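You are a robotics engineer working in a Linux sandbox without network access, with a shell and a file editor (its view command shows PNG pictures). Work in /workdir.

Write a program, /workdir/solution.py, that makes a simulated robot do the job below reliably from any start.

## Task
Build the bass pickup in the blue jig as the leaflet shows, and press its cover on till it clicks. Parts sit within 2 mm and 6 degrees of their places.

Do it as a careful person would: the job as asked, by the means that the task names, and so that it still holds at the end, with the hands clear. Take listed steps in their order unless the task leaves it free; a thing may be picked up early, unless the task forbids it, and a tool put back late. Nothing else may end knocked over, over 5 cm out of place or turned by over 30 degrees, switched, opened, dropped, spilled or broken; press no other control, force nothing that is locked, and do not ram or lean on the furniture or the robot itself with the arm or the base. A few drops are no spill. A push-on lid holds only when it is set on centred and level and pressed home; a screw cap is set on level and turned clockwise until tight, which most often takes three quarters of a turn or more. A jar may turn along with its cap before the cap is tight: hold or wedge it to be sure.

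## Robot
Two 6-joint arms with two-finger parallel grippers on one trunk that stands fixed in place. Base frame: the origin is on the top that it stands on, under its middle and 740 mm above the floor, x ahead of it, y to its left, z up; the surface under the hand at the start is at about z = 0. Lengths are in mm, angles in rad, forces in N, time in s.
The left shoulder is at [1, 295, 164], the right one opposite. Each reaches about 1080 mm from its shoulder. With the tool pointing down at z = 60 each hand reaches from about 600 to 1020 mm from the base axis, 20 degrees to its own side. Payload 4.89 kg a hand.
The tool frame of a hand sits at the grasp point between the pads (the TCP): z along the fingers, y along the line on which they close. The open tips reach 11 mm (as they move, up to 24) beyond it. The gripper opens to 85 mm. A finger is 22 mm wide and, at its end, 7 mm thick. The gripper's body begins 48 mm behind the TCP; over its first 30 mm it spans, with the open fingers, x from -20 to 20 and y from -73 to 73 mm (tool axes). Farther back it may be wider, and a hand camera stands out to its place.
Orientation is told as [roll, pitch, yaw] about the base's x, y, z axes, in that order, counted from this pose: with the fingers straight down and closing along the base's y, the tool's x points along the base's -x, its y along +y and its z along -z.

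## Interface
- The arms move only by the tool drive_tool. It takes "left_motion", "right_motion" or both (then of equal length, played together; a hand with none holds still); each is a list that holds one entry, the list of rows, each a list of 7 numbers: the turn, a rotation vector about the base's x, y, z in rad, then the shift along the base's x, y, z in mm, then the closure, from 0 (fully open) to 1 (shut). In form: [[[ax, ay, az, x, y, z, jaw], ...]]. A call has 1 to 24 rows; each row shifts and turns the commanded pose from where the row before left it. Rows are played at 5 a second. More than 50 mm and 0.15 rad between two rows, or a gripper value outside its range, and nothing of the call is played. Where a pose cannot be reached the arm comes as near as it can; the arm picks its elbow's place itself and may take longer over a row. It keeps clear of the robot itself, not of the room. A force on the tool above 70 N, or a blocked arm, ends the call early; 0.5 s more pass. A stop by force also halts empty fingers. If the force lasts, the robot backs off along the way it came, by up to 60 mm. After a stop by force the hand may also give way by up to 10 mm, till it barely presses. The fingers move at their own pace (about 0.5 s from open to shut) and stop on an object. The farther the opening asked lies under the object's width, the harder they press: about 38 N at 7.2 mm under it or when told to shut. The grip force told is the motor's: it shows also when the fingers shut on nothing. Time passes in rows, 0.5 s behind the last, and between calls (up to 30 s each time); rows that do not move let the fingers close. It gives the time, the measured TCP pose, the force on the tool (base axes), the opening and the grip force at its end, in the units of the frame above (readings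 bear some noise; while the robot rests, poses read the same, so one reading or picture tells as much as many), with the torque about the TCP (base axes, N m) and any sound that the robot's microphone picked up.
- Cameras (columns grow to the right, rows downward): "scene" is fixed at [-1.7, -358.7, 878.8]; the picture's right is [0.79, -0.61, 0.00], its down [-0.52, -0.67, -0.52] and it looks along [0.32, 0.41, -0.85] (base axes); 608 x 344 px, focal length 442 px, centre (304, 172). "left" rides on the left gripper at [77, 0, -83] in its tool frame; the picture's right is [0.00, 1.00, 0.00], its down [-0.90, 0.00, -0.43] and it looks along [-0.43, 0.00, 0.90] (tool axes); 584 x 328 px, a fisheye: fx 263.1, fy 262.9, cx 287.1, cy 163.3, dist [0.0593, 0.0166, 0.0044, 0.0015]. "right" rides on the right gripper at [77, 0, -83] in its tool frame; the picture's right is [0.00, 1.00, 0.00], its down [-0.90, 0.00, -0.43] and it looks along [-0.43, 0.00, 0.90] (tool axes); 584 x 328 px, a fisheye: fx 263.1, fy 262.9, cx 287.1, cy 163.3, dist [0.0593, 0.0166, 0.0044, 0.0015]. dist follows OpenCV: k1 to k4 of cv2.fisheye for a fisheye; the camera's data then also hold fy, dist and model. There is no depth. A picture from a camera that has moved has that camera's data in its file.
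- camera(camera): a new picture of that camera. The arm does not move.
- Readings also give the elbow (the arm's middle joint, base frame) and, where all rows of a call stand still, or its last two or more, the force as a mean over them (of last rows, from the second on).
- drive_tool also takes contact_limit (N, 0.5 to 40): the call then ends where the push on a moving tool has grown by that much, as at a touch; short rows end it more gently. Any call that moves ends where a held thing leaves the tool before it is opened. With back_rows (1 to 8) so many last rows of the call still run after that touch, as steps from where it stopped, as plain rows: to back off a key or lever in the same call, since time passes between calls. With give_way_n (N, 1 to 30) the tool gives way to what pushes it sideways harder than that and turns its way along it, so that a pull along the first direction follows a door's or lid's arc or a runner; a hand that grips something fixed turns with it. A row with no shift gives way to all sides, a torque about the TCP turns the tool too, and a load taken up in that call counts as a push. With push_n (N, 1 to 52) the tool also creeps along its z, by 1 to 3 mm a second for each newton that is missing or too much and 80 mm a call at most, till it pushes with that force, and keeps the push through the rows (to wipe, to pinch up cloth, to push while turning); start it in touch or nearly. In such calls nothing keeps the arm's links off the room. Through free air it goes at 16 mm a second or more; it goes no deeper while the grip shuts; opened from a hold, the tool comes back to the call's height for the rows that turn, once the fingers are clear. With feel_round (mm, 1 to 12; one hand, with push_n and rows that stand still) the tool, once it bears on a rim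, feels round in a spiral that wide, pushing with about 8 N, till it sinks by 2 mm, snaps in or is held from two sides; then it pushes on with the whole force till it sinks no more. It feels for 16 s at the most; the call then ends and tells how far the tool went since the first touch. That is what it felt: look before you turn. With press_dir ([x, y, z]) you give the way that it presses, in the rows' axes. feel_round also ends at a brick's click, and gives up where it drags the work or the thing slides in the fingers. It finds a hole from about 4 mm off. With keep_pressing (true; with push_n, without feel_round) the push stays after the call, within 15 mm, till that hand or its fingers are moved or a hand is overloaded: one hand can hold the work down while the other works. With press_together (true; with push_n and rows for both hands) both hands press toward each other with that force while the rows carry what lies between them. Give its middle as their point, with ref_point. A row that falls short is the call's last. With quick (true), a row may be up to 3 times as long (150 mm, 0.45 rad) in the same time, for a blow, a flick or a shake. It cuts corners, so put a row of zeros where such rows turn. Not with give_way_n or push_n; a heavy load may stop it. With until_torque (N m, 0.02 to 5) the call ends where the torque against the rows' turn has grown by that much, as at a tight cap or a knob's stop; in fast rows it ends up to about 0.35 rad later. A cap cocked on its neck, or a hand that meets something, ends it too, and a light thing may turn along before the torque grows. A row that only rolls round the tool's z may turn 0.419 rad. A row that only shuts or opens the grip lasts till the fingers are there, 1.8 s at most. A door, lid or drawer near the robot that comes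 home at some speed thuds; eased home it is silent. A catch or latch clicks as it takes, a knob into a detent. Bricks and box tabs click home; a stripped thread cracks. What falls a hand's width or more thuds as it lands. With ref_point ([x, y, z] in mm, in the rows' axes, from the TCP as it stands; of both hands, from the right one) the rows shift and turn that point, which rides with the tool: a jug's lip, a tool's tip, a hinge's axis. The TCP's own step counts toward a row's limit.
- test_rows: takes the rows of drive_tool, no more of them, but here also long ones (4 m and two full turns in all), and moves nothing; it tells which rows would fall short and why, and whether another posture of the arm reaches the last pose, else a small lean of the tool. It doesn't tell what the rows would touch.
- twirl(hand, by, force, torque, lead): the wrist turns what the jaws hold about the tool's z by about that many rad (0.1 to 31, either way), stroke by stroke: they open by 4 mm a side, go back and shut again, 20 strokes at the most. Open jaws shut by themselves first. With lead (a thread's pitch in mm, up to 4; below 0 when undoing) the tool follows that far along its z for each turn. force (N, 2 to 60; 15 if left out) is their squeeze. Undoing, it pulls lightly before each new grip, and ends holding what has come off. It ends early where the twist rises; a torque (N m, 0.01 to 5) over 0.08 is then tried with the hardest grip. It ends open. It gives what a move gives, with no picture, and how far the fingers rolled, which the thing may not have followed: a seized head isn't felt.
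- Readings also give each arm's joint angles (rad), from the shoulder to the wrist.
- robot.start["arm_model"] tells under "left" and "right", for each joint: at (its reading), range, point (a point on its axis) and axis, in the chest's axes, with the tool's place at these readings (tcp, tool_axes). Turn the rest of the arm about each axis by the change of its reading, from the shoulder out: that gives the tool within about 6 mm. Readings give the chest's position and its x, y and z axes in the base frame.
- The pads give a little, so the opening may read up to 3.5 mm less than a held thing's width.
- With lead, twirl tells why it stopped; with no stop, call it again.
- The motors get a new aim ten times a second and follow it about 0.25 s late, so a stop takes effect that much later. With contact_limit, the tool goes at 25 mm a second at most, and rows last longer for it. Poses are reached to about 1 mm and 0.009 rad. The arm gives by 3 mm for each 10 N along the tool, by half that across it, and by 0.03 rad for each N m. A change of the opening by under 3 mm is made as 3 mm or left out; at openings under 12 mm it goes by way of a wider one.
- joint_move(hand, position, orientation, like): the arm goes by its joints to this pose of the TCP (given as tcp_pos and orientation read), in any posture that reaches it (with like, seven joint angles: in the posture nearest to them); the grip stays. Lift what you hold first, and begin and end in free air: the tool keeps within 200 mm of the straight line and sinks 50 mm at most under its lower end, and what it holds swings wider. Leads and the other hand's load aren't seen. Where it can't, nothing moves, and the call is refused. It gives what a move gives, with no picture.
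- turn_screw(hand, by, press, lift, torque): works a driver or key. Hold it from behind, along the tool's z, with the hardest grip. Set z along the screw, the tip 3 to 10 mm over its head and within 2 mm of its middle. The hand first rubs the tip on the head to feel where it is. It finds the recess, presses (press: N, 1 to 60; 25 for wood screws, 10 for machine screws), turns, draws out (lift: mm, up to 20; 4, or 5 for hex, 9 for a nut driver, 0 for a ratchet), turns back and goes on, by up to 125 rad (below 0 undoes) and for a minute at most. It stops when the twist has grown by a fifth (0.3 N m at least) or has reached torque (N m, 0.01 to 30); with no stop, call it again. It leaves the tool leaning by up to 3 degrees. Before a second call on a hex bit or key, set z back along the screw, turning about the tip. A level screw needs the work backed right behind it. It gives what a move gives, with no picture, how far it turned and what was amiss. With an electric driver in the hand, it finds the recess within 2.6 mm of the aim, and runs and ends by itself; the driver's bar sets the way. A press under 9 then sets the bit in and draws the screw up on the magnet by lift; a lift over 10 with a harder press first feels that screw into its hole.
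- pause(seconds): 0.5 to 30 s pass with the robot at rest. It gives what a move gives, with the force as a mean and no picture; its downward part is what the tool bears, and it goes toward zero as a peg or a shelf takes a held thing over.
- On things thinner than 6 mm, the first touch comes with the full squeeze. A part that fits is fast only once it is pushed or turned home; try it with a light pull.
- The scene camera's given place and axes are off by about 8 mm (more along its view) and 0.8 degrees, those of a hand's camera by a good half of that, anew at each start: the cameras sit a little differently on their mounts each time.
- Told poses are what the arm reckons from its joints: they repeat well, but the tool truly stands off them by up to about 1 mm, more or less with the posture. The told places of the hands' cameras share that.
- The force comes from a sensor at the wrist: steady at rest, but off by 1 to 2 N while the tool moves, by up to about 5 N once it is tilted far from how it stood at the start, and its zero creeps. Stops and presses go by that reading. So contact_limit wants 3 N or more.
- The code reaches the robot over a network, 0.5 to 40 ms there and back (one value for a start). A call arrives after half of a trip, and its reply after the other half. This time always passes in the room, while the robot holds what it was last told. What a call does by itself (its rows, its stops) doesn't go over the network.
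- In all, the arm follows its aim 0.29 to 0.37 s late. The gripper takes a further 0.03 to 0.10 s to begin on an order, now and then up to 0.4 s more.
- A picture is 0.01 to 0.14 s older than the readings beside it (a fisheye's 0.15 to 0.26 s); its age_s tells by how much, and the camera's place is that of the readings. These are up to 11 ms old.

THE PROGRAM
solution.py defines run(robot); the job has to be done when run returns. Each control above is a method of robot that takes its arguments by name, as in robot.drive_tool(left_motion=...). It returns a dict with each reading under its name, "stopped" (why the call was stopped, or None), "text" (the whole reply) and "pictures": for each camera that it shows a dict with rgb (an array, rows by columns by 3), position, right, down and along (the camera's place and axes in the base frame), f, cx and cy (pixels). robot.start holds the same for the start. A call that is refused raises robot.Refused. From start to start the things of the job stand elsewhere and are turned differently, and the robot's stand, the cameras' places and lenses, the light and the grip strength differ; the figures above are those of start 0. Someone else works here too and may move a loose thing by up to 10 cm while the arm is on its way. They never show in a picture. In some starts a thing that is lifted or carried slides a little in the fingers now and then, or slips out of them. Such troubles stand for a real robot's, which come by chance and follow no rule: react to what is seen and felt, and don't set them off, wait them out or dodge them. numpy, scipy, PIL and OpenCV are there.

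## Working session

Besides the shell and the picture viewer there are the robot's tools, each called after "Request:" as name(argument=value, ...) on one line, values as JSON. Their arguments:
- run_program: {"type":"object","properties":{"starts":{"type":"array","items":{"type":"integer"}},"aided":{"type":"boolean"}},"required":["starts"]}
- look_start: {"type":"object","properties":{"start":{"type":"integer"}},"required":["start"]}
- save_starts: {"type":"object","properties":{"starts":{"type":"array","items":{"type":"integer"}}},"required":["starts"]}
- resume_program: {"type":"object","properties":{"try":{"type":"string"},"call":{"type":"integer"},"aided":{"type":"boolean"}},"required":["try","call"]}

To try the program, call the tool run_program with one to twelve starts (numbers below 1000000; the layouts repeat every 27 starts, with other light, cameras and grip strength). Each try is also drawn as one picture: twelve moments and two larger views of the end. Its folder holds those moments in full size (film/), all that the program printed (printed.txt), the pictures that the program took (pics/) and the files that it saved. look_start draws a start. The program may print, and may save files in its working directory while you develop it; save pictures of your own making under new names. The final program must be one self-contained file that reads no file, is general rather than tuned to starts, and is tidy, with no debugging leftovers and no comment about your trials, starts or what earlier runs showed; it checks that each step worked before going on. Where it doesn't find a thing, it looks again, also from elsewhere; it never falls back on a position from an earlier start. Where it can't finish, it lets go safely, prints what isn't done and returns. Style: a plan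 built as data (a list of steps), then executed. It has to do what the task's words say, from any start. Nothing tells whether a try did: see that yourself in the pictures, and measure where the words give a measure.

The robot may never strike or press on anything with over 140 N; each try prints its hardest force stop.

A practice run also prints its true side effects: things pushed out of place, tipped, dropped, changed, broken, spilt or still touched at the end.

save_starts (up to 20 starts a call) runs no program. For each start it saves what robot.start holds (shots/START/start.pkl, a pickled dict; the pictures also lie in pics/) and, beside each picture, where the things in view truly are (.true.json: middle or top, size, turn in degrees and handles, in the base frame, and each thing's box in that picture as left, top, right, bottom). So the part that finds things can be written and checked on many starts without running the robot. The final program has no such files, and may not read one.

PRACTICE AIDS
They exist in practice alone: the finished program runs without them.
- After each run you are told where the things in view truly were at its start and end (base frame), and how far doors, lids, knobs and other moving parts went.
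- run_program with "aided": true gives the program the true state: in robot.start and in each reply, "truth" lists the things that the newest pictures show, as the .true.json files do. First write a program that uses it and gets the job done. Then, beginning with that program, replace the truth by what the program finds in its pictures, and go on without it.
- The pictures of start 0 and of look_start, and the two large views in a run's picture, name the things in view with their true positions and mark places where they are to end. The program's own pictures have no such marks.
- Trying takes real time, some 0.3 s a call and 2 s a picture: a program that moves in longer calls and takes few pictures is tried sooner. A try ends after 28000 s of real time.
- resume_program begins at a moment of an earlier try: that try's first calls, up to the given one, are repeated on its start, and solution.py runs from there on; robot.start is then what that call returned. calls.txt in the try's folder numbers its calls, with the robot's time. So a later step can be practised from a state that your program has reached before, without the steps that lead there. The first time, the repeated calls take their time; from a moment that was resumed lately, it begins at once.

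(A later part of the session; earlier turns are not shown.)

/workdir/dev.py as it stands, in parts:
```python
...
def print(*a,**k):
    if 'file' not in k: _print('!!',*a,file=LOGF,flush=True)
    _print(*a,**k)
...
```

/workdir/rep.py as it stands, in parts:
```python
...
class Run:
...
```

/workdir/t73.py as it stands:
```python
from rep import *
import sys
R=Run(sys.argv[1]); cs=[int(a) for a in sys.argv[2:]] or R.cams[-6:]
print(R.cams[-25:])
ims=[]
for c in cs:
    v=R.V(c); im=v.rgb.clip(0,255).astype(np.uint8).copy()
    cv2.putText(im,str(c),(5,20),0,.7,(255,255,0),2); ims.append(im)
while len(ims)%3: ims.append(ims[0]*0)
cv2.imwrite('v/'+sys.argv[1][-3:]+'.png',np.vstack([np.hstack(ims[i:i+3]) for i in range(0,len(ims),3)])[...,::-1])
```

```bash
cd /workdir && grep -v '^  [ ]*[a-z]' /tmp/l170.txt | cut -c1-200 | sed -n 1,140p
```

```text
DROP {2: 2.6, 3: 2.1, 12: 2.9}
 inspect 0.38 4 [ 338.09 -223.22    4.75   90.     90.  ]
 inspect 0.0 4 [ 333.12 -222.55    4.75   90.     80.26]
 inspect 0.33 4 [ 471.77 -219.87    9.5     0.      0.      0.  ]
mount [ 3.18 -0.78 -0.96  0.17  0.15  0.03]
bench [ 364.9  -114.68   -0.     -0.      0.      0.05] cloth [array([ 419., -763.,    0.,  683., -427.,  162.])]
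== 0 baseplate after call 83 t=120.6 cpu=45
 grasp right at [460.58  90.47  14.08  -0.32  -0.04  89.93] cost 1.6 [460.49  90.46  30.09  -0.32  -0.04  89.93] 58.0 70.0 True
 confirm #86 baseplate True [460.62  91.03  14.22  -0.31  -0.1   89.96] 0.96
 slide? [0.44 0.91] [  0.69   0.01 -18.02  -0.02   0.23   0.13] taken [  0.69   0.01 -18.02  -0.02   0.23   0.13]
 sight #97 grip [  0.69   0.01 -18.02  -0.02   0.23   0.13] ag 0.9 jig [ 302.83 -103.02   -0.17   -0.01   -0.    106.57] 0.79 off seat [  6.28 -95.65  42.12   0.02   0.4    0.31]
!! baseplate: the baseplate slipped out of the fingers
 tamp False [2.77 2.87 2.67]
 seek baseplate missing 0  [ 314.57 -100.49   31.56   -7.53   -0.03  106.55] 1.0
 search baseplate [ 303.05 -102.36   47.08] missing 0 [array([ 314.57, -100.49,   31.56,   -7.53,   -0.03,  106.55])]
 grasp right at [ 314.57 -100.49   31.56   -7.53   -0.03  106.55] cost 7.0 [296.88 -54.65  61.1    7.53   0.03 -73.45] 27.6 39.6 True
 confirm #120 baseplate True [ 314.89 -100.79   31.59   -7.52   -0.07  106.44] 0.98
 slide? [0.71 0.77] [ 48.41  -0.01 -29.24   0.05   0.75  -0.09] taken [ 49.32   0.   -29.33   0.     0.06   0.  ]
 sight #131 grip [ 48.95  -0.01 -29.36   0.02   0.02  -0.04] ag 0.35 jig [ 303.03 -104.74   -0.08    0.      0.    106.76] 0.77 off seat [  8.28 -95.79  43.45  -0.     0.16 179.75]
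!! baseplate: the baseplate slipped out of the fingers
 tamp False [-2.62]
 seek baseplate missing 0 tumbled [354.76 -45.72  22.62   3.08  19.9   25.75] 0.96
 search baseplate [ 303.44 -104.89   46.78] missing 0 [array([354.76, -45.72,  22.62,   3.08,  19.9 ,  25.75])]
 grasp right at [354.76 -45.72  22.62   3.08  19.9   25.75] cost 1.0 [360.04 -44.13  37.65   3.08  19.9   25.75] 58.0 70.0 False
 confirm #150 baseplate True [355.18 -45.27  22.32   3.06  19.99  25.7 ] 0.95
 set_down [439.49 -84.27  49.65  -0.09  -0.2   90.02]
 grasp right at [439.5  -83.72   0.     0.     0.    90.05] cost 6.9 [439.45 -29.72  29.77   0.     0.    90.05] 27.6 39.6 True
 confirm #166 baseplate True [439.75 -83.77  -0.04   0.     0.    90.06] 1.0
 slide? [0.35 0.38] [-50.95  -0.35 -33.85  -0.02  -5.43   0.03] taken [-53.77   0.   -29.54   0.     0.     0.  ]
 sight #177 grip [-53.87  -0.02 -29.59  -0.     0.04  -0.02] ag 0.5 jig [ 302.87 -103.47    0.01   -0.01   -0.    106.58] 0.82 off seat [  4.85 -95.17  44.05  -0.17  -0.05   0.22]
!! baseplate: the baseplate slipped out of the fingers
 tamp False [-2.51]
 seek baseplate missing 0  [358.   -81.91  22.57   9.15 -17.04 151.33] 0.97
 search baseplate [ 308.72 -101.49   48.41] missing 0 [array([358.  , -81.91,  22.57,   9.15, -17.04, 151.33])]
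 grasp right at [358.   -81.91  22.57   9.15 -17.04 151.33] cost 2.9 [358.25 -79.15  39.44  -9.15  17.04 -28.67] 58.0 70.0 True
 confirm #196 baseplate True [358.48 -82.22  22.28   9.14 -17.13 151.36] 0.95
 sight #205 grip [  5.6    0.22 -16.41   0.01   0.23  -0.07] ag 0.97 jig [ 303.4  -104.52    0.24    0.01   -0.04  106.82] 0.86 off seat [   0.93  -83.89   26.19    0.14    0.26 -179.97]
 sight #208 grip [  5.56   0.25 -16.36   0.01   0.21  -0.07] ag 0.95 jig [ 303.52 -104.23   -0.03   -0.     -0.03  106.6 ] 0.77 off seat [  -0.24    0.64   12.42   -0.13    0.03 -179.79]
 insert True (0, 0) err [-0.01  0.19 -0.31] [ 0.13 -0.05  0.22] lowest 0.0
 tamp True [-0.07]
 seat #222 True [ 0.12  0.26 -0.    0.   -0.    0.12] 0.96
== 1 far spacer after call 222 t=324.2 cpu=63
 grasp right at [347.33  90.79  14.19  -0.43  -0.14  90.02] cost 0.8 [347.13  90.72  40.42   0.43   0.14 -89.98] 24.0 36.0 True
 confirm #225 spacer True [347.29  90.57  14.22  -0.44  -0.12  90.03] 0.88
 sight #234 grip [  0.58   0.19 -26.82  -0.01  -0.57  -0.04] ag 0.89 jig [ 303.52 -103.98   -0.27    0.     -0.01  106.53] 0.89 off seat [  0.11  -0.46  40.46  -0.01   0.17 179.75]
 sight #237 grip [  0.59   0.22 -26.84  -0.01  -0.54  -0.07] ag 0.92 jig [ 303.72 -104.52   -0.2     0.01   -0.01  106.49] 0.9 off seat [   0.59    0.17   24.81   -0.05    0.17 -179.8 ]
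 insert True (0, 0) err [-0.02 -0.41 -0.35] [ 0.17 -0.32 -0.27] lowest 0.0
 tamp True [0.5]
 seat #250 True [ 0.28 -0.32 -0.    0.   -0.   -0.17] 0.95
== 2 near spacer after call 250 t=360.3 cpu=64
 grasp right at [391.31  90.83  14.24  -0.01  -0.2   90.1 ] cost 0.7 [391.3   90.74  40.46   0.01   0.2  -89.9 ] 24.0 36.0 True
 confirm #253 spacer True [391.19  90.38  14.16  -0.01  -0.27  90.15] 0.92
 DROP at row 1
!! near spacer: the spacer slipped out of the fingers
 seek spacer missing 0  [383.17  70.99  12.26 -20.23  -0.11  85.26] 0.89
 search spacer [340.37 -36.54  64.66] missing 0 [array([383.17,  70.99,  12.26, -20.23,  -0.11,  85.26])]
 grasp right at [383.17  70.99  12.26 -20.23  -0.11  85.26] cost 15.7 [382.05  71.04  34.66   0.     0.11 -94.74] 24.766959144364765 36.76695914436476 False
 confirm #276 spacer True [383.22  70.61  12.12 -20.26  -0.24  85.19] 0.95
 set_down [415.05 -84.03  56.72   0.     0.31 -90.01]
 grasp right at [415.47 -84.07   0.     0.     0.   -89.95] cost 2.0 [415.47 -84.07  26.22   0.     0.   -89.95] 24.0 36.0 True
 confirm #292 spacer True [415.41 -83.73  -0.16   0.     0.12 -90.04] 0.95
 sight #301 grip [  0.66   0.27 -26.68   0.02  -0.33  -0.03] ag 0.91 jig [ 303.57 -104.2    -0.3     0.      0.    106.68] 0.89 off seat [ -0.08   0.39  40.84  -0.07  -0.1  179.97]
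 sight #304 grip [  0.63   0.28 -26.68   0.01  -0.34  -0.02] ag 0.89 jig [ 303.5  -103.94   -0.26    0.      0.01  106.69] 0.93 off seat [  -0.01    0.31   24.61   -0.09   -0.11 -179.97]
 insert True (0, 0) err [ 0.22 -0.1   4.48] [0.24 0.07 0.06] lowest 5.0
 tamp True [0.46]
 seat #318 True [ 0.55 -0.77 -0.    0.   -0.    0.11] 0.91
== 3 far magnet after call 318 t=444.1 cpu=69
 grasp right at [265.11  90.36  14.25  -0.06  -0.19  90.06] cost 0.7 [265.08  90.27  40.75   0.06   0.19 -89.94] 12.0 24.0 True
 confirm #321 magnet True [265.5   89.93  14.24  -0.06  -0.19  90.04] 1.0
 feel_top 0.76
 DROP at row 0
!! far magnet: the magnet slipped out of the fingers
 seek magnet missing 0  [253.74  84.7    8.1   -0.06  -0.12  91.99] 0.86
 search magnet [278.24  -8.61  62.5 ] missing 0 [array([253.74,  84.7 ,   8.1 ,  -0.06,  -0.12,  91.99])]
 grasp right at [253.74  84.7    8.1   -0.06  -0.12  91.99] cost 1.9 [253.72  84.65  34.6    0.06   0.12 -88.01] 12.0 24.0 True
 confirm #348 magnet True [253.75  84.23   8.04  -0.06  -0.17  91.92] 0.95
 feel_top -0.14
!! far magnet: the magnet slipped out of the fingers
 tamp False [-4.17]
 seek magnet missing 0  [289.24 -17.45  24.02  -7.85  19.68  91.2 ] 0.88
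 search magnet [290.02 -97.4   69.6 ] missing 0 [array([289.24, -17.45,  24.02,  -7.85,  19.68,  91.2 ])]
 grasp right at [289.24 -17.45  24.02  -7.85  19.68  91.2 ] cost 0.9 [285.43  -8.69  48.74   7.85 -19.68 -88.8 ] 12.0 24.0 True
 confirm #378 magnet True [289.65 -17.25  24.03  -7.87  19.68  91.14] 0.5
 feel_top 2.22
 sight #391 grip [ -0.32   0.35 -26.15  -0.01  -0.31  -0.07] ag 0.64 jig [ 303.5  -104.1    -0.26   -0.     -0.    106.54] 0.9 off seat [  1.55  -0.7   40.32   0.02  -0.31 179.88]
 slide? [0.57 0.71] [  1.19   0.28 -25.64  -0.01  -7.05   0.08] taken [  0.21   0.22 -26.38   0.     0.01   0.  ]
 sight #396 grip [ -0.61   0.11 -26.25   0.01  -0.25   0.08] ag 0.64 jig [ 303.36 -104.18   -0.2    -0.     -0.02  106.6 ] 0.87 off seat [  6.67 -11.39  30.33  -0.01   0.22 179.98]
 insert True (0, 0) err [ 0.43 -0.28  5.16] [ 0.    0.13 -0.02] lowest 5.5
 tamp True [0.31]
 seat #408 True [ 0.  0.  0.  0.  0. -0.] 0.89
== 4 near magnet after call 408 t=564.6 cpu=74
 grasp right at [307.12  90.3   14.13  -0.44  -0.2   90.07] cost 0.7 [306.92  90.21  40.63   0.44   0.2  -89.93] 12.0 24.0 True
 confirm #411 magnet True [307.68  89.92  14.11  -0.44  -0.22  89.92] 1.0
 feel_top 0.69
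!! near magnet: the magnet slipped out of the fingers
 tamp False [6.71 6.91 5.11]
 search magnet [315.9  -99.87  70.7 ] missing 1 []
 seek magnet missing 0  [343.21 -45.46  14.27   0.11   0.3  107.29] 0.64
 search magnet [364.72  90.32  -0.  ] missing 0 [array([343.21, -45.46,  14.27,   0.11,   0.3 , 107.29])]
 review magnet missing 0 poles missing 0
 grasp right at [343.21 -45.46  14.27   0.11   0.3  107.29] NONE
 seek magnet missing 0  [317.96 -84.46  34.51  -0.15  -0.42 100.8 ] 0.7
 search magnet [368.21 -45.44  14.27] missing 0 [array([317.96, -84.46,  34.51,  -0.15,  -0.42, 100.8 ])]
 drag from [343.21 -45.46  14.27   0.11   0.3  107.29] by [25.    0.02  0.  ]
 grasp right at [317.96 -84.46  34.51  -0.15  -0.42 100.8 ] cost 4.6 [317.92 -84.67  62.21   0.15   0.42 -79.2 ] 12.0 24.0 True
 confirm #613 magnet True [317.36 -85.02  34.52  -0.14  -0.41 100.14] 0.65
 feel_top 0.0
!! near magnet: the magnet slipped out of the fingers
 tamp True [6.51 2.61 1.01]
 seat #633 True [-0. -0.  0. -0.  0.  0.] 0.57
== 5 far coil after call 633 t=921.3 cpu=193
 grasp right at [ 353.75 -319.76    8.12   -0.08   -0.1    90.04] cost 0.7 [ 353.7  -319.82   40.04    0.08    0.1   -89.96] 24.0 36.0 True
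 confirm #636 coil True [ 353.41 -320.1     8.08   -0.09   -0.15   90.05] 0.99
 sight #645 grip [  0.15   0.32 -32.23  -0.01   0.09  -0.02] ag 0.89 jig [ 303.53 -104.22   -0.16    0.     -0.    106.56] 0.77 off seat [   0.15    0.03   33.45    0.1     0.17 -179.75]
 sight #648 grip [  0.     0.32 -32.19  -0.01  -0.03  -0.06] ag 0.89 jig [ 303.54 -104.14   -0.15   -0.     -0.    106.54] 0.77 off seat [  0.09  -0.18  18.35  -0.33  -0.23 179.74]
 insert True (0, 0) err [ 0.06 -0.22  0.46] [ 0.11  0.08 -0.24] lowest 0.0
 tamp True [0.45]
 seat #661 True [-0.05 -0.21  0.    0.    0.   -0.05] 0.89
== 6 near coil after call 661 t=957.3 cpu=194
 grasp right at [ 405.96 -319.73    8.17   -0.38    0.1    90.06] cost 0.7 [ 405.75 -319.67   40.1     0.38   -0.1   -89.94] 24.0 36.0 True
 confirm #664 coil True [ 405.31 -320.05    8.05   -0.38    0.01   89.99] 0.99
 sight #673 grip [ -0.13   0.3  -32.15  -0.     0.21  -0.01] ag 0.93 jig [ 303.57 -104.35   -0.18    0.     -0.    106.67] 0.91 off seat [  1.13   0.34  34.27  -0.14  -0.02 179.93]
 sight #676 grip [ -0.1    0.27 -32.17   0.     0.19   0.04] ag 0.92 jig [ 303.53 -104.51   -0.21   -0.01   -0.01  106.61] 0.9 off seat [   0.28   -0.47   18.45    0.24    0.19 -179.95]
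 insert True (0, 0) err [ 0.03 -0.09  6.04] [0.28 0.06 0.03] lowest 5.5
 tamp False [6.01 5.81 5.81]
!! near coil: the coil is not in its seat
 tamp False [5.91 5.81 6.01]
 seek coil missing 0  [ 315.84 -100.5    40.1    -0.55   -0.2   106.63] 0.68
 search coil [ 315.64 -100.26   42.53] missing 0 [array([ 315.84, -100.5 ,   40.1 ,   -0.55,   -0.2 ,  106.63])]
 grasp right at [ 315.84 -100.5    40.1    -0.55   -0.2   106.63] NONE
 review coil missing 0 poles missing 0
 grasp right at [ 315.84 -100.5    40.1    -0.55   -0.2   106.63] NONE
 seek coil missing 0  [ 315.65 -100.52   42.21    0.66   -0.23  106.65] 0.87
 search coil [ 340.84 -100.48   40.1 ] missing 0 [array([ 315.65, -100.52,   42.21,    0.66,   -0.23,  106.65])]
 drag from [ 315.84 -100.5    40.1    -0.55   -0.2   106.63] by [25.    0.02  0.  ]
 grasp right at [ 315.65 -100.52   42.21    0.66   -0.23  106.65] cost 3.2 [ 316.04 -100.54   74.14   -0.66    0.23  -73.35] 24.0 36.0 True
 confirm #735 coil True [ 315.53 -100.55   42.25    0.65   -0.22  106.59] 0.93
 sight #744 grip [  0.9    0.27 -32.01   0.    -0.18   0.01] ag 0.95 jig [ 303.85 -104.85   -0.19    0.01    0.01  106.78] 0.84 off seat [ -0.33  -0.02  35.39   0.32  -0.09 179.91]
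 sight #747 grip [  0.87   0.27 -32.     0.    -0.17   0.  ] ag 0.95 jig [ 303.87 -105.09   -0.24    0.      0.02  106.73] 0.78 off seat [ -0.01   0.15  19.     0.03   0.34 179.98]
 insert True (0, 0) err [ 0.17 -0.34  6.04] [0.18 0.02 0.02] lowest 6.0
```

```bash
cd /workdir && grep '^T\|^jig' runs/030_start176/log.txt; export OMP_NUM_THREADS=1 OPENBLAS_NUM_THREADS=1; grep -n -B22 -A3 'seat #633' runs/029_start170/log.txt | cut -c1-200; python - <<'EOF'
from rep import *
R=Run('029_start170')
print([c for c in R.cams if 405<c<700])
EOF
```

```text
jig [269.58 170.13  -0.18   0.01  -0.04  -9.65]
jig [269.66 170.15  -0.13   0.02  -0.01  -9.74] middle 0.17906002137655133
T 6 False t now 6.2 h -1.44 [-1.  -0.1  0. ]
T 7 False t now 6.11 h -1.34 [-1.1 -0.7  0.8]
T 8 False t now 7.95 h 3.65 [-0.2 -0.1  0.1]
T 9 False t now 9.05 h 3.75 [ 0.3 -0.4 -0.2]
T 10 False t now 10.37 h 4.15 [-1.1  0.1  0.1]
T 11 False t now 12.13 h 5.05 [-0.8 -0.5  0.3]
T 12 False t now 12.28 h 5.25 [-0.3 -0.2 -0.3]
T 13 True t now 13.5 h 18.75 [-0.7  0.2  0.4]
T 14 True t now 13.82 h 19.05 [ 0.2 -0.1  0.5]
T 15 True t now 15.32 h 18.15 [0.2 0.1 0.6]
T 16 True t now 15.83 h 19.25 [-0.4  0.6 -0.1]
T 17 True t now 16.62 h 18.35 [-0.8 -0.4  0.1]
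T 18 True t now 18.09 h 18.35 [-0.5 -0.6  0. ]
T 20 True t now 19.41 h 18.75 [0.3 0.1 0.5]
jig [269.84 170.74  -0.07   0.    -0.04  -9.3 ]
510-   #614 r n3 d [ -0.74  -0.28 -30.24]  -> [316.8 -85.6  77.4] [    0    12 -1389] F [-0.1  0.7 -0.5] w 0.0  
511-   #615 r n5 d [ 0.09  0.13 -9.11] co=5 -> [316.9 -85.3  70.3] [    5     5 -1398] F [0.2 0.7 0.4] w 0.0 STOP 
512-   #616 r n21 d [ 0.03  0.07 -7.78] co=3 -> [317.2 -85.2  70.1] [    5     5 -1400] F [0.3 0.4 0.3] w 0.0 STOP 
513-   #617 r n2 d [ 0.01 -0.04  6.92]  -> [317.3 -85.3  77.2] [    6     5 -1398] F [ 0.2  0.6 -1.1] w 0.0  
514- feel_top 0.0
515-   #618 r n1 d [0. 0. 0.]  -> [317.3 -85.2  77.2] [    6     5 -1398] F [ 0.4  0.9 -0.9] w 23.9  
516-   #619 r n3 d [-0.12 -0.01 -7.89] co=5 -> [317.5 -85.2  69.2] [    6     5 -1398] F [ 0.1  0.3 -0.1] w 23.9  
517-   #620 r n6 d [-0.12  0.02 -6.99] co=4.0 -> [316.8 -85.4  62.6] [    6     5 -1398] F [-0.1  0.5 -0.6] w 23.9  
518-   #621 r n1 d [0. 0. 0.]  -> [317.1 -85.4  62.9] [    6     5 -1396] F [0.  0.  2.5] w 12.5  
519-   #622 r n3 d [0. 0. 8.]  -> [316.9 -85.6  69.9] [    7     6 -1398] F [ 0.2  0.4 -1. ] w 6.8  
520-!! near magnet: the magnet slipped out of the fingers
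521-   #623 r n3 d [ 0.  0. 25.]  -> [316.8 -85.9  95.3] [    7     6 -1398] F [ 0.   0.7 -1.5] w 6.8  
522-   #624 r n3 d [ -0.64 -14.17   0.  ]  -> [316.1 -99.2  95.1] [   -2    -1 -1276] F [ 0.4  1.4 -1. ] w 6.8  
523-   #625 r n6 d [  0.04  -0.2  -24.66] co=5 -> [315.7 -99.2  71.1] [   -2    -1 -1276] F [ 0.3  0.7 -0.4] w 6.8  
524-   #626 r n11 d [  0.     0.   -14.21] co=10 -> [316.6 -99.1  66.9] [   -2     0 -1276] F [0.4 0.9 0.3] w 6.8 STOP 
525-   #627 r n24 d [ 1.25 -0.72  0.  ] pu=4 -> [ 317.7 -100.1   63.5] [   -2    -1 -1276] F [-0.7  0.2  2.4] w 6.5  
526-   #628 r n6 d [ 0.    0.   -7.11] co=10 -> [ 319. -100.   63.] [   -2    -1 -1276] F [0.2 0.4 0.2] w 6.8 STOP 
527-   #629 r n24 d [-2.64 -1.22  0.  ] pu=4 -> [ 314.9 -100.6   61.7] [   -3     0 -1276] F [-0.2  1.6  3. ] w 6.5  
528-   #630 r n5 d [ 0.    0.   -5.31] co=10 -> [ 314.8 -100.7   61.4] [   -3     0 -1276] F [0.4 0.2 0.8] w 6.5 STOP 
529-   #631 r n3 d [ 0.  0. 26.]  -> [ 314.8 -100.7   87. ] [   -2    -1 -1276] F [ 0.5  0.6 -1.1] w 6.5  
530- tamp True [6.51 2.61 1.01]
531-   #632 r n3 d [ 0.  0. 20.]  -> [ 314.7 -100.6  107.2] [   -2    -1 -1276] F [ 0.4  0.9 -0.9] w 85.3  
532: seat #633 True [-0. -0.  0. -0.  0.  0.] 0.57
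533-== 5 far coil after call 633 t=921.3 cpu=193
534-   #635 r n7 d [  38.82 -219.28  -22.21]  -> [ 354.  -319.8   85.3] [    5     4 -1571] F [ 0.   1.2 -1.1] w 35.9  
535- grasp right at [ 353.75 -319.76    8.12   -0.08   -0.1    90.04] cost 0.7 [ 353.7  -319.82   40.04    0.08    0.1   -89.96] 24.0 36.0 True
[408, 411, 435, 438, 442, 445, 448, 451, 454, 457, 460, 463, 466, 469, 472, 475, 478, 481, 484, 488, 491, 495, 498, 501, 504, 507, 510, 516, 519, 522, 526, 529, 533, 536, 539, 587, 591, 595, 603, 606, 610, 613, 633, 636, 645, 648, 661, 664, 673, 676]
```

```bash
cd /workdir && awk '/== 0 /,/== 1 /' runs/029_start170/log.txt | grep -v 'test:' | grep -n -B12 'slipped' | cut -c1-190; grep -h -A8 'feel_top' runs/029_start18[0-7]/log.txt | grep -o 'w 1[0-9.]*' | sort | uniq -c
```

```text
4- confirm #86 baseplate True [460.62  91.03  14.22  -0.31  -0.1   89.96] 0.96
5-   #87 r n1 d [  0.17   0.75 -19.93]  -> [460.8  90.6  55.7] [  -7   -2 1567] F [0.  0.3 0.3] w 69.9  
6-   #88 r n5 d [ -0.02   0.14 -18.14] co=5 -> [460.9  90.6  38.1] [  -7   -2 1567] F [-0.1  0.2  1. ] w 69.9  
7-   #89 r n6 d [-0.08  0.13 -7.26] co=4.0 -> [460.5  90.2  30.4] [  -7   -2 1567] F [-0.1 -0.5  0.8] w 69.9  
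8-   #90 r n1 d [0. 0. 0.]  -> [460.4  90.2  30.3] [  -7   -2 1567] F [0.  0.  0.4] w 58.0  
9-   #91 r n3 d [0. 0. 8.]  -> [460.7  90.6  38.8] [  -7   -2 1567] F [ 0.1 -0.4 -1.8] w 58.0  
10-   #92 r n3 d [ 0.  0. 32.]  -> [460.5  90.5  70.6] [  -5   -2 1567] F [ 0.2 -0.2 -1.7] w 58.0  
11-   #94 r n8 d [ -76.54 -170.49    0.11]  -> [383.6 -79.5  70.2] [   2    3 1864] F [ 0.   0.1 -1.2] w 58.0  
12-   #96 r n4 d [ 9.  9. 18.]  -> [392.6 -70.6  88.2] [   2    3 1864] F [-0.2 -0.6 -1.3] w 58.0  
13- slide? [0.44 0.91] [  0.69   0.01 -18.02  -0.02   0.23   0.13] taken [  0.69   0.01 -18.02  -0.02   0.23   0.13]
14- sight #97 grip [  0.69   0.01 -18.02  -0.02   0.23   0.13] ag 0.9 jig [ 302.83 -103.02   -0.17   -0.01   -0.    106.57] 0.79 off seat [  6.28 -95.65  42.12   0.02   0.4    0.31]
15-   #98 r n7 d [-89.74 -33.01 -24.05]  -> [ 303.3 -103.1   65.1] [   1   -5 1864] F [0.7 0.1 0.2] w 49.1 stopped in row 7 (right hand): the held thing left the tool; the commanded pose is 
16:!! baseplate: the baseplate slipped out of the fingers
--
35- confirm #120 baseplate True [ 314.89 -100.79   31.59   -7.52   -0.07  106.44] 0.98
36-   #121 r n1 d [  2.88   0.58 -19.59]  -> [294.9 -56.3  86.2] [  133     0 -1283] F [-0.1 -1.   0.8] w 40.0  
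37-   #122 r n5 d [  2.03   0.81 -17.92] co=5 -> [296.8 -55.4  68.1] [  133     0 -1283] F [-0.6 -0.3  0.7] w 40.0  
38-   #123 r n6 d [ 0.76  0.33 -6.94] co=4.0 -> [297.6 -54.5  60.6] [  133     0 -1283] F [-0.6 -0.4  1.4] w 40.0  
39-   #124 r n1 d [0. 0. 0.]  -> [297.5 -54.5  60.7] [  131     0 -1283] F [-0.1 -0.5  1.1] w 28.1  
40-   #125 r n3 d [0. 0. 8.]  -> [297.4 -54.7  68.3] [  131     2 -1283] F [-0.4 -0.3 -1.3] w 28.1  
41-   #126 r n3 d [ 0.  0. 32.]  -> [297.4 -54.5 101.2] [  131     2 -1283] F [-0.3 -0.2 -1.4] w 28.1  
42-   #128 r n5 d [ 71.85  22.88 -17.26]  -> [369.5 -31.5  83.2] [   -2     0 -1281] F [-0.6  0.  -1.2] w 28.1  
43-   #130 r n4 d [ 9.  9. 18.]  -> [378.5 -22.6 101.5] [   -2     0 -1281] F [-0.1 -0.7 -0.8] w 28.1  
44- slide? [0.71 0.77] [ 48.41  -0.01 -29.24   0.05   0.75  -0.09] taken [ 49.32   0.   -29.33   0.     0.06   0.  ]
45- sight #131 grip [ 48.95  -0.01 -29.36   0.02   0.02  -0.04] ag 0.35 jig [ 303.03 -104.74   -0.08    0.      0.    106.76] 0.77 off seat [  8.28 -95.79  43.45  -0.     0.16 179.75]
46-   #132 r n7 d [-89.48 -35.19 -25.73]  -> [289.4 -57.9  76. ] [   -2    -3 -1279] F [1.8 0.3 0.6] w 19.5 stopped in row 7 (right hand): the held thing left the tool; the commanded pose is
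47:!! baseplate: the baseplate slipped out of the fingers
--
78- confirm #166 baseplate True [439.75 -83.77  -0.04   0.     0.    90.06] 1.0
79-   #167 r n1 d [  0.41  -0.17 -20.26]  -> [439.6 -29.9  54.7] [   4    2 1569] F [-0.2  0.1  1. ] w 39.3  
80-   #168 r n5 d [  0.03   0.04 -17.99] co=5 -> [439.8 -29.9  36.8] [   4    2 1569] F [0.3 0.1 0.8] w 39.3  
81-   #169 r n6 d [-0.03  0.04 -7.02] co=4.0 -> [439.8 -30.1  29.4] [   4    2 1569] F [ 0.3 -0.3  1.1] w 39.3  
82-   #170 r n1 d [0. 0. 0.]  -> [439.7 -30.   29.5] [   2    0 1569] F [0.5 0.  0.6] w 28.1  
83-   #171 r n3 d [0. 0. 8.]  -> [439.5 -29.9  37.6] [   3   -2 1569] F [-0.1 -0.2 -1.8] w 28.1  
84-   #172 r n3 d [ 0.  0. 32.]  -> [439.6 -29.8  69.4] [   3   -2 1569] F [ 0.8  0.1 -1.6] w 28.1  
85-   #174 r n7 d [-71.68   0.85  14.42]  -> [367.6 -29.3  84.1] [   2    4 1864] F [ 0.4  0.1 -0.9] w 28.1  
86-   #176 r n4 d [ 9.  9. 18.]  -> [376.6 -20.4 102. ] [  -2    0 1864] F [-0.1 -0.2 -1.5] w 28.1  
87- slide? [0.35 0.38] [-50.95  -0.35 -33.85  -0.02  -5.43   0.03] taken [-53.77   0.   -29.54   0.     0.     0.  ]
88- sight #177 grip [-53.87  -0.02 -29.59  -0.     0.04  -0.02] ag 0.5 jig [ 302.87 -103.47    0.01   -0.01   -0.    106.58] 0.82 off seat [  4.85 -95.17  44.05  -0.17  -0.05   0.22]
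89-   #178 r n7 d [-89.31 -31.68 -25.86]  -> [293.  -49.9  77.9] [  -4    2 1864] F [ 0.3 -0.1  0.4] w 19.2 stopped in row 7 (right hand): the held thing left the tool; the commanded pose is
90:!! baseplate: the baseplate slipped out of the fingers
     16 w 11.9
      8 w 12.0
      8 w 12.1
     19 w 12.2
```

```bash
cd /workdir && grep -v '^  [ ]*[a-z]' /tmp/l166.txt | cut -c1-200 | head -50; echo ------; grep -v '^  [ ]*[a-z]' /tmp/l186.txt | cut -c1-200 | awk '/== 16 /,0' | head -90
```

```text
DROP {1: 4.9, 6: 2.2, 9: 4.0}
 inspect 0.36 4 [ 304.9  -367.59    4.75   90.     95.55]
 inspect 0.42 4 [ 261.4  -168.59    4.75   90.     90.  ]
mount [-2.07  1.46 -2.32  0.17 -0.13  0.42]
bench [364.47 -65.07  -0.01  -0.     0.     0.03] cloth [array([ 418., -713.,    0.,  694., -377.,  162.])]
== 0 baseplate after call 76 t=118.2 cpu=43
 grasp right at [459.99 140.19  14.33  -0.28  -0.05  90.  ] cost 1.5 [459.91 140.17  30.35  -0.28  -0.05  90.  ] 58.0 70.0 True
 confirm #79 baseplate True [459.73 140.84  14.48  -0.28  -0.11  89.93] 0.87
 sight #88 grip [ -0.27  -0.04 -16.     0.    -0.48  -0.01] ag 0.78 jig [ 326.51  -35.17    0.      0.01    0.01 -164.89] 0.77 off seat [   0.2   -83.55   25.74   -0.24   -0.18 -179.95]
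 sight #91 grip [ -0.42   0.05 -15.89   0.01  -0.44  -0.05] ag 0.95 jig [ 326.36  -34.61    0.08   -0.     -0.02 -165.03] 0.69 off seat [   0.4     0.39   11.78   -0.02   -0.18 -179.83]
 insert True (0, 0) err [-0.09  0.01 -0.27] [0.12 0.18 0.1 ] lowest 0.0
 tamp True [0.02]
 seat #104 True [-0.35 -0.01  0.    0.    0.    0.09] 0.93
== 1 far spacer after call 104 t=158.4 cpu=44
 grasp right at [346.8  140.39  14.73   0.33  -0.07  90.12] cost 0.8 [346.95 140.36  40.96   0.33  -0.07  90.12] 24.0 36.0 True
 confirm #107 spacer True [347.13 140.25  14.69   0.33  -0.04  90.  ] 0.94
 sight #116 grip [  0.1    0.14 -25.56  -0.02  -0.08  -0.02] ag 0.87 jig [ 326.28  -34.77   -0.1     0.      0.01 -164.87] 0.93 off seat [ -0.74   0.71  40.81  -0.04  -0.1  179.68]
 DROP at row -1
!! far spacer: the spacer slipped out of the fingers
 tamp False [-3.7]
 seek spacer missing 0  [383.92 130.38  29.44   0.01  -0.26  89.84] 0.6
 search spacer [330.16 -46.34  63.04] missing 0 [array([383.92, 130.38,  29.44,   0.01,  -0.26,  89.84])]
 grasp right at [383.92 130.38  29.44   0.01  -0.26  89.84] cost 0.7 [383.92 130.26  55.66  -0.01   0.26 -90.16] 24.0 36.0 True
 confirm #136 spacer False [391.08 126.42  29.48   0.01  -0.24  89.87] 0.01
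!! far spacer: the spacer is no longer where it was
 seek spacer missing 1  [390.94 140.37  14.47   0.03   0.05  90.06] 0.89
 seek spacer missing 1  [390.94 140.37  14.47   0.03   0.05  90.06] 0.87
 seek spacer missing 1  [390.94 140.37  14.47   0.03   0.05  90.06] 0.87
------
== 16 near pole piece 5 after call 665 t=962.5 cpu=102
 grasp right at [155.14 -85.94   4.75  90.   114.27] cost 27.5 [155.14 -85.94  27.65   0.     0.   114.27] 9.5 20.5 False
 confirm #668 pole piece True [155.81 -85.76   4.75  90.   120.  ] 0.48
 set_down [139.55  44.43  57.19  -0.18  -0.18 -44.87]
 inspect 0.46 2 [139.79  45.01   4.75  90.   135.  ]
 grasp right at [139.79  45.01   4.75  90.   135.  ] cost 16.2 [155.45  29.35  21.63   0.    63.03 -45.  ] 9.5 20.5 False
 confirm #703 pole piece True [139.79  45.01   4.75  90.   135.  ] 0.42
!! near pole piece 5: the hand met something before it got to the pole piece
 inspect 0.41 4 [139.96  45.19   4.75  90.   135.  ]
 search pole piece [139.79  45.01   4.75] missing 0 [array([139.96,  45.19,   4.75,  90.  , 135.  ])]
 grasp right at [139.96  45.19   4.75  90.   135.  ] cost 27.4 [139.96  45.19  27.65   0.     0.   135.  ] 9.5 20.5 False
 confirm #727 pole piece True [139.96  45.19   4.75  90.   135.  ] 0.71
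!! near pole piece 5: the fingers missed the pole piece
 inspect 0.42 4 [147.11  52.51   4.75  90.   137.01]
 search pole piece [139.96  45.19   4.75] missing 0 [array([147.11,  52.51,   4.75,  90.  , 137.01])]
 grasp right at [147.11  52.51   4.75  90.   137.01] cost 16.2 [163.32  37.41  21.63  -0.    63.03 -42.99] 9.5 20.5 False
 confirm #753 pole piece True [146.94  52.34   4.75  90.   135.  ] 0.5
!! near pole piece 5: the hand met something before it got to the pole piece
 inspect 0.43 4 [146.8   52.43   4.75  90.   138.72]
 search pole piece [146.94  52.34   4.75] missing 0 [array([146.8 ,  52.43,   4.75,  90.  , 138.72])]
 grasp right at [146.8   52.43   4.75  90.   138.72] cost 27.4 [146.8   52.43  27.65   0.     0.   138.72] 9.5 20.5 False
 confirm #832 pole piece True [146.8   52.43   4.75  90.   136.72] 0.62
 set_down [138.6   45.06  57.4    0.08   0.12 -45.07]
 inspect 0.44 2 [137.54  44.61   4.75  90.   137.01]
 grasp right at [137.54  44.61   4.75  90.   137.01] cost 30.2 [140.07  42.25  26.9    0.   -11.46 137.01] 9.5 20.5 False
 confirm #871 pole piece True [137.36  44.44   4.75  90.   137.01] 0.66
 set_down [138.82  44.47  58.24   0.     0.2  -44.95]
 inspect 0.43 2 [137.82  45.45   4.75  90.   138.72]
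 grasp right at [137.82  45.45   4.75  90.   138.72] cost 30.2 [140.43  43.16  26.9    0.   -11.46 138.72] 9.5 20.5 False
 confirm #908 pole piece True [138.    45.28   4.75  90.   138.72] 0.59
 set_down [139.    43.32  58.42   0.13   0.1  -45.07]
 inspect 0.47 2 [137.59  44.79   4.75  90.   138.72]
 grasp right at [137.59  44.79   4.75  90.   138.72] cost 30.2 [140.2   42.5   26.9    0.   -11.46 138.72] 9.5 20.5 False
 confirm #945 pole piece True [137.59  44.79   4.75  90.   138.72] 0.5
 set_down [138.95  44.65  58.61   0.12  -0.08 -45.11]
 inspect 0.45 2 [138.33  45.57   4.75  90.   138.72]
 grasp right at [138.33  45.57   4.75  90.   138.72] cost 30.2 [140.94  43.28  26.9    0.   -11.46 138.72] 9.5 20.5 False
 confirm #982 pole piece True [138.5   45.75   4.75  90.   138.72] 0.47
 set_down [138.78  43.43  58.53  -0.05   0.04 -44.95]
 inspect 0.43 2 [137.84  44.07   4.75  90.   137.01]
 grasp right at [137.84  44.07   4.75  90.   137.01] cost 30.2 [140.37  41.7   26.9    0.   -11.46 137.01] 9.5 20.5 False
 confirm #1019 pole piece True [137.84  43.89   4.75  90.   137.01] 0.5
 set_down [138.91  43.94  58.75   0.06   0.   -44.87]
 inspect 0.45 2 [139.2   44.5    4.75  90.   137.01]
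 grasp right at [139.2   44.5    4.75  90.   137.01] cost 30.2 [141.74  42.13  26.9    0.   -11.46 137.01] 9.5 20.5 False
 confirm #1056 pole piece True [139.03  44.32   4.75  90.   137.01] 0.63
 set_down [138.57  44.26  59.1    0.08  -0.08 -44.87]
 inspect 0.45 2 [136.98  45.9    4.75  90.   137.01]
 grasp right at [136.98  45.9    4.75  90.   137.01] cost 30.2 [139.52  43.53  26.9    0.   -11.46 137.01] 9.5 20.5 False
 confirm #1093 pole piece True [136.98  45.9    4.75  90.   137.01] 0.68
 set_down [138.28  43.88  59.03   0.     0.08 -45.15]
 inspect 0.41 2 [140.29  46.98   4.75  90.   138.72]
 grasp right at [140.29  46.98   4.75  90.   138.72] cost 30.2 [142.9   44.69  26.9    0.   -11.46 138.72] 9.5 20.5 False
 confirm #1130 pole piece True [140.12  46.63   4.75  90.   138.72] 0.6
 set_down [138.79  44.31  58.38   0.1    0.08 -45.15]
 inspect 0.43 2 [137.76  46.76   4.75  90.   135.  ]
 grasp right at [137.76  46.76   4.75  90.   135.  ] cost 30.2 [140.21  44.31  26.9    0.   -11.46 135.  ] 9.5 20.5 False
 confirm #1168 pole piece True [137.76  46.76   4.75  90.   135.  ] 0.43
 set_down [139.03  44.05  58.8    0.08  -0.08 -44.95]
 inspect 0.43 2 [138.39  45.01   4.75  90.   137.01]
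!! Stopped: the near pole piece 5 could not be fitted
!! Not done: near pole piece 5, cover
END calls 1204 cpu 166 MB 376
```

```bash
cd /workdir && grep -v 'test:' runs/029_start186/log.txt | grep -A9 'confirm #703\|confirm #727\|confirm #753' | cut -c1-190; grep -v 'test:' runs/029_start186/log.txt | grep -B8 -A3 'set_down \[139.55' | cut -c1-190; grep -A22 '^mount' runs/029_start186/log.txt | cut -c1-150; export OMP_NUM_THREADS=1 OPENBLAS_NUM_THREADS=1; python - <<'EOF'
from rep import *
R=Run('029_start186')
print([c for c in R.cams if 660<c<840])
EOF
```

```text
 confirm #703 pole piece True [139.79  45.01   4.75  90.   135.  ] 0.42
   #704 r n1 d [-12.45  12.75  -9.07]  -> [171.9  13.6  33.1] [  -6 1101 -787] F [ 0.9 -1.4  2.2] w 20.0  
   #705 r n5 d [-11.34  11.34  -8.16] co=5 -> [160.8  25.4  25.1] [  -3 1101 -786] F [ 1.3 -1.   2.3] w 20.0  
   #706 r n6 d [-4.41  4.41 -3.18] co=4.0 -> [158.  28.  23.] [  -3 1099 -787] F [ 0.6 -1.1  2.8] w 20.0 STOP 
   #707 r n4 d [ 15.75 -15.75  11.34]  -> [173.   12.4  34.1] [  -3 1101 -787] F [ 0.2 -0.9  1.7] w 20.0  
!! near pole piece 5: the hand met something before it got to the pole piece
   #708 r n3 d [ 0.  0. 25.]  -> [173.5  12.   58.4] [  -3 1101 -787] F [ 0.9 -1.1  1.8] w 20.0  
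   #710 r n14 d [-9.49 33.01 38.58]  -> [163.8  46.5  97.6] [ -4 251  -5] F [ 0.4 -0.2 -0.6] w 85.3  
   #713 r n14 d [-3.9  88.49  0.08]  -> [160.3 135.1  97.4] [   0  252 1573] F [ 0.6  0.4 -0.3] w 85.3  
   #716 r n24 d [  -0.16 -178.21    0.14]  -> [160.4 -41.8  97.7] [   -2   251 -1564] F [-0.3 -0.2  0.4] w 85.3  
--
 confirm #727 pole piece True [139.96  45.19   4.75  90.   135.  ] 0.71
   #728 r n1 d [ -0.13  -0.15 -19.9 ]  -> [139.7  45.1  52.4] [  -2    0 2356] F [ 0.  -0.3  0.5] w 20.9  
   #729 r n5 d [  0.03  -0.02 -17.92] co=5 -> [140.1  45.4  35.1] [  -2    0 2356] F [0.  0.3 0.6] w 20.9  
   #730 r n6 d [-0.09 -0.11 -7.13] co=4.0 -> [140.1  45.6  27.9] [  -2    0 2356] F [-0.1  0.4  0.5] w 20.9  
   #731 r n1 d [0. 0. 0.]  -> [140.8  46.4  32.3] [  -5    0 2356] F [ 0.4 -0.4 10.5] w 0.0  
   #732 r n1 d [0. 0. 0.]  -> [140.8  46.4  32.5] [  -7    0 2356] F [ 0.   0.1 -0.2] w 20.9  
!! near pole piece 5: the fingers missed the pole piece
   #733 r n3 d [ 0.  0. 25.]  -> [140.4  45.1  52.4] [   4   -3 2356] F [ 0.   0.4 -0.3] w 20.9  
   #735 r n22 d [23.65 -0.25 44.24]  -> [164.   45.2  96.7] [ -4 253   3] F [ 0.5  0.3 -0.3] w 85.3  
   #738 r n14 d [-3.91 88.93  0.35]  -> [160.8 133.6  97. ] [   4  248 1569] F [ 0.7  0.2 -0.5] w 85.3  
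--
 confirm #753 pole piece True [146.94  52.34   4.75  90.   135.  ] 0.5
   #754 r n1 d [-13.07  12.13  -9.07]  -> [179.4  21.9  32.5] [ -10 1098 -759] F [ 1.2 -1.8  1.5] w 20.0  
   #755 r n5 d [-11.73  10.94  -8.16] co=5 -> [168.3  33.1  24.5] [ -10 1100 -761] F [ 1.1 -1.6  2. ] w 20.0  
   #756 r n6 d [-4.56  4.25 -3.18] co=4.0 -> [165.   35.5  22.8] [  -9 1096 -761] F [ 0.8 -1.4  2.5] w 20.0 STOP 
   #757 r n4 d [ 16.3  -15.19  11.34]  -> [182.3  20.1  34.1] [  -9 1100 -759] F [ 1.1 -0.4  1.5] w 20.0  
!! near pole piece 5: the hand met something before it got to the pole piece
   #758 r n3 d [ 0.  0. 25.]  -> [181.5  19.8  59.4] [ -11 1098 -763] F [ 1.2 -0.8  1.4] w 20.0  
   #760 r n14 d [-10.8   31.95  38.67]  -> [171.3  52.3  97.6] [  3 253  -2] F [ 0.5  0.3 -0.3] w 85.3  
   #763 r n14 d [-4.01 88.95  0.08]  -> [167.8 141.   97.2] [  -2  253 1567] F [ 0.5  0.4 -0.4] w 85.3  
   #766 r n24 d [  -0.25 -177.79    0.2 ]  -> [167.  -35.1  97.9] [   -4   246 -1569] F [-0.5  0.2  0.1] w 85.3  
   #673 r n3 d [0. 0. 8.]  -> [155.7 -85.9  36.4] [   2    0 1991] F [-0.2  0.2 -0.4] w 9.3  
   #674 r n3 d [ 0.  0. 32.]  -> [155.9 -85.6  68.4] [   2    0 1991] F [ 0.   0.7 -0.6] w 9.3  
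   #688 r n24 d [-16.85 129.89   7.66]  -> [139.6  44.1  75.9] [   4    0 -784] F [-0.2  0.5  0.8] w 9.3  
   #689 r n9 d [ -0.21   0.04 -42.05] co=4.0 -> [139.8  44.7  33.2] [  -4   -5 -782] F [0.  0.3 0.1] w 9.3  
   #690 r n16 d [-0.27 -0.14 -9.84] co=3 -> [139.7  44.6  27.1] [  -5   -5 -782] F [0.  0.9 1.5] w 9.3 STOP 
   #691 r n2 d [0. 0. 0.]  -> [139.7  44.6  27. ] [  -5   -5 -782] F [0.1 0.8 1. ] w 18.0  
   #692 r n3 d [-0.    0.03 12.  ]  -> [140.   44.4  39.4] [  -5   -5 -782] F [ 0.3  0.3 -0.3] w 18.0  
   #693 r n1 d [ 0.  0. 18.]  -> [139.8  44.5  57.2] [  -4   -4 -782] F [ 0.3 -0.1 -0.5] w 18.0  
 set_down [139.55  44.43  57.19  -0.18  -0.18 -44.87]
   #695 r n5 d [ 23.62 -23.32  12.9 ]  -> [163.7  20.8  69.9] [   5  -98 -782] F [0.  0.6 0.1] w 85.3  
   #698 r n23 d [-23.8   75.17 -12.78]  -> [138.2  96.9  57.5] [   4  201 1571] F [0.4 0.6 0.2] w 85.3  
 inspect 0.46 2 [139.79  45.01   4.75  90.   135.  ]
mount [-4.79  2.15  2.86  0.14 -0.23 -0.09]
   jig [277.13 137.74   0.     0.     0.    73.01]
   cover [416.63 -70.39   8.24  -0.11  -0.17  90.11]
   baseplate [463.13 394.07   8.27   0.17  -7.59 178.02]
   spacer [339.98 339.9   14.07   0.08  -0.21  90.04]
   spacer [296.02 339.86  13.87  -0.12   0.03  90.01]
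   coil [354.49 -70.57   8.14  -0.03   0.14  89.99]
   coil [302.43 -70.59   8.12  -0.28   0.06  90.02]
   magnet [213.63 339.47  13.65   0.17  -0.26  89.92]
   magnet [255.99 339.83  14.11  -0.18  -0.09  89.94]
   pole piece [149.13 -63.9    9.5    0.     0.     0.  ]
   pole piece [184.81 -39.57  17.5    0.     0.     0.  ]
   pole piece [ 188.13 -160.57    9.5     0.      0.      0.  ]
   pole piece [ 221.81 -167.75    9.5     0.      0.      0.  ]
   pole piece [ 270.46 -198.57    9.5     0.      0.      0.  ]
   pole piece [ 207.63 -196.57    9.5     0.      0.      0.  ]
   pole piece [171.63   2.25   9.5    0.     0.     0.  ]
   pole piece [ 293.31 -168.4     9.5     0.      0.      0.  ]
   pole piece [309.81  14.6    9.5    0.     0.     0.  ]
   pole piece [  42.81 -209.57    9.5     0.      0.      0.  ]
bench [313.68 134.42  -0.    -0.     0.    -0.01] cloth [array([ 368., -514.,    0.,  620., -178.,  162.])]
== 0 baseplate after call 68 t=81.1 cpu=41
   #70 r n24 d [  -6.05 -409.55  149.67]  -> [ 315.  -285.1  253.9] [ 2 -5 -4] F [-0.1  0.1 -0.5] w 85.3  
[665, 668, 696, 699, 703, 711, 714, 718, 721, 724, 727, 736, 739, 743, 746, 749, 753, 761, 764, 768, 771, 774, 777, 781, 784, 787, 790, 793, 796, 799, 802, 805, 809, 812, 816, 819, 823, 826, 829, 832]
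```

```bash
cd /workdir && export OMP_NUM_THREADS=1 OPENBLAS_NUM_THREADS=1; python t73.py 029_start186 668 696 703 727 753 832 >/dev/null; cat runs/029_start186/printed.txt; grep -v '^  [ ]*[a-z]' /tmp/l186.txt | cut -c1-200 | grep -n 'DROP\|!!' | head -20
```

```text
near spacer: the spacer slipped out of the fingers
far magnet: the magnet slipped out of the fingers
far pole piece 1: the pole piece is not in its seat
far pole piece 4: the pole piece slipped out of the fingers
near pole piece 5: the hand met something before it got to the pole piece
near pole piece 5: the fingers missed the pole piece
near pole piece 5: the hand met something before it got to the pole piece
Stopped: the near pole piece 5 could not be fitted
Not done: near pole piece 5, cover
1:DROP {3: 5.6, 2: 3.3, 10: 2.1}
25: DROP at row 5
26:!! near spacer: the spacer slipped out of the fingers
44: DROP at row 2
45:!! far magnet: the magnet slipped out of the fingers
82:!! far pole piece 1: the pole piece is not in its seat
115: DROP at row 0
116:!! far pole piece 4: the pole piece slipped out of the fingers
173:!! near pole piece 5: the hand met something before it got to the pole piece
178:!! near pole piece 5: the fingers missed the pole piece
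183:!! near pole piece 5: the hand met something before it got to the pole piece
226:!! Stopped: the near pole piece 5 could not be fitted
227:!! Not done: near pole piece 5, cover
```

View /workdir/v/186.png

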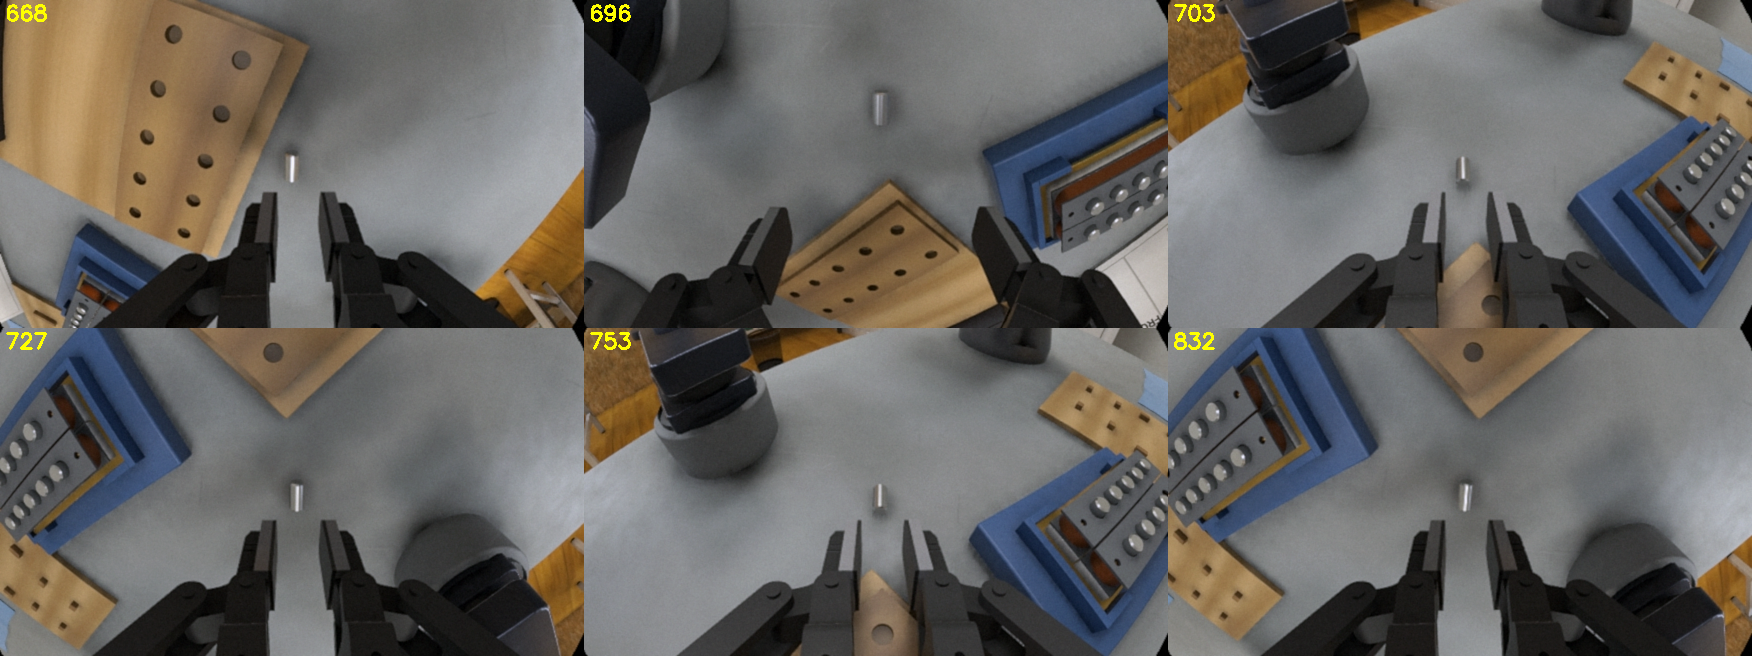

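```bash
cd /workdir && export OMP_NUM_THREADS=1 OPENBLAS_NUM_THREADS=1; python t73.py 029_start166 126 129 133 140 143 147 2>&1 | tail -3; python - <<'EOF'
from rep import *
R=Run('029_start166')
print([c for c in R.cams if 110<c<240])
EOF
cat t84.py
```

```text
[156, 159, 162, 165, 168, 171, 174, 177, 180, 183, 186, 189, 193, 196, 201, 204, 207, 210, 213, 216, 220, 223, 226, 230, 233]
[116, 126, 129, 133, 136, 140, 143, 147, 150, 153, 156, 159, 162, 165, 168, 171, 174, 177, 180, 183, 186, 189, 193, 196, 201, 204, 207, 210, 213, 216, 220, 223, 226, 230, 233]
from rep import *
def case(run,k,shape,place,tumbled):
    R=Run(run); job=R.state(k); st=pickle.load(open('shots/0/start.pkl','rb'))
    t=(job.stock(shape) or [None])[0]
    if t is None: print('none in stock; built',list(job.built)); t=Thing(shape,np.eye(4)); job.rig.loose.append(t)
    t.frame=frame(*place[:3],*np.radians(place[3:])); t.shape=TUMBLED[shape] if tumbled else shape
    lift_to_ground(t,job.rig.bench)
    fk=Fake(st); fk.rd.update(job.rig.reading); job.rig.robot=fk
    for a in job.rig.arms.values(): a.calibrated=True
    print(run,P(t.frame),'grasps',sorted(round(g.cost,1) for g in roomy_grasps(t,job.rig.obstacles(t))))
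    g=job.go_to_grasp(t); print('  ',g and (P(g.hand),g.width,g.opening,g.direct))
    if not g: job.drag=lambda t,w: print('drag',w); t0=time.time(); job.drag_free(shape); print(time.time()-t0)
if __name__=='__main__':
    case('028_start156',4,MAGNET,[313.52,191.22,5.28,91.49,-1.57,177.63],True)
    case('028_start158',4,MAGNET,[219.44,180.34,-1.79,0.32,-0.31,65.26],False)
    case('028_start139',2,SPACER,[324.38,26.42,4.86,-27.98,-0.02,14.79],True)
    case('019_start113',17,COVER,[321.12,-32.4,8.96,18.45,0.07,174.53],True)
    case('019_start114',1,SPACER,[246.15,223.4,-0.46,-0.09,-0.02,168.8],False)
```

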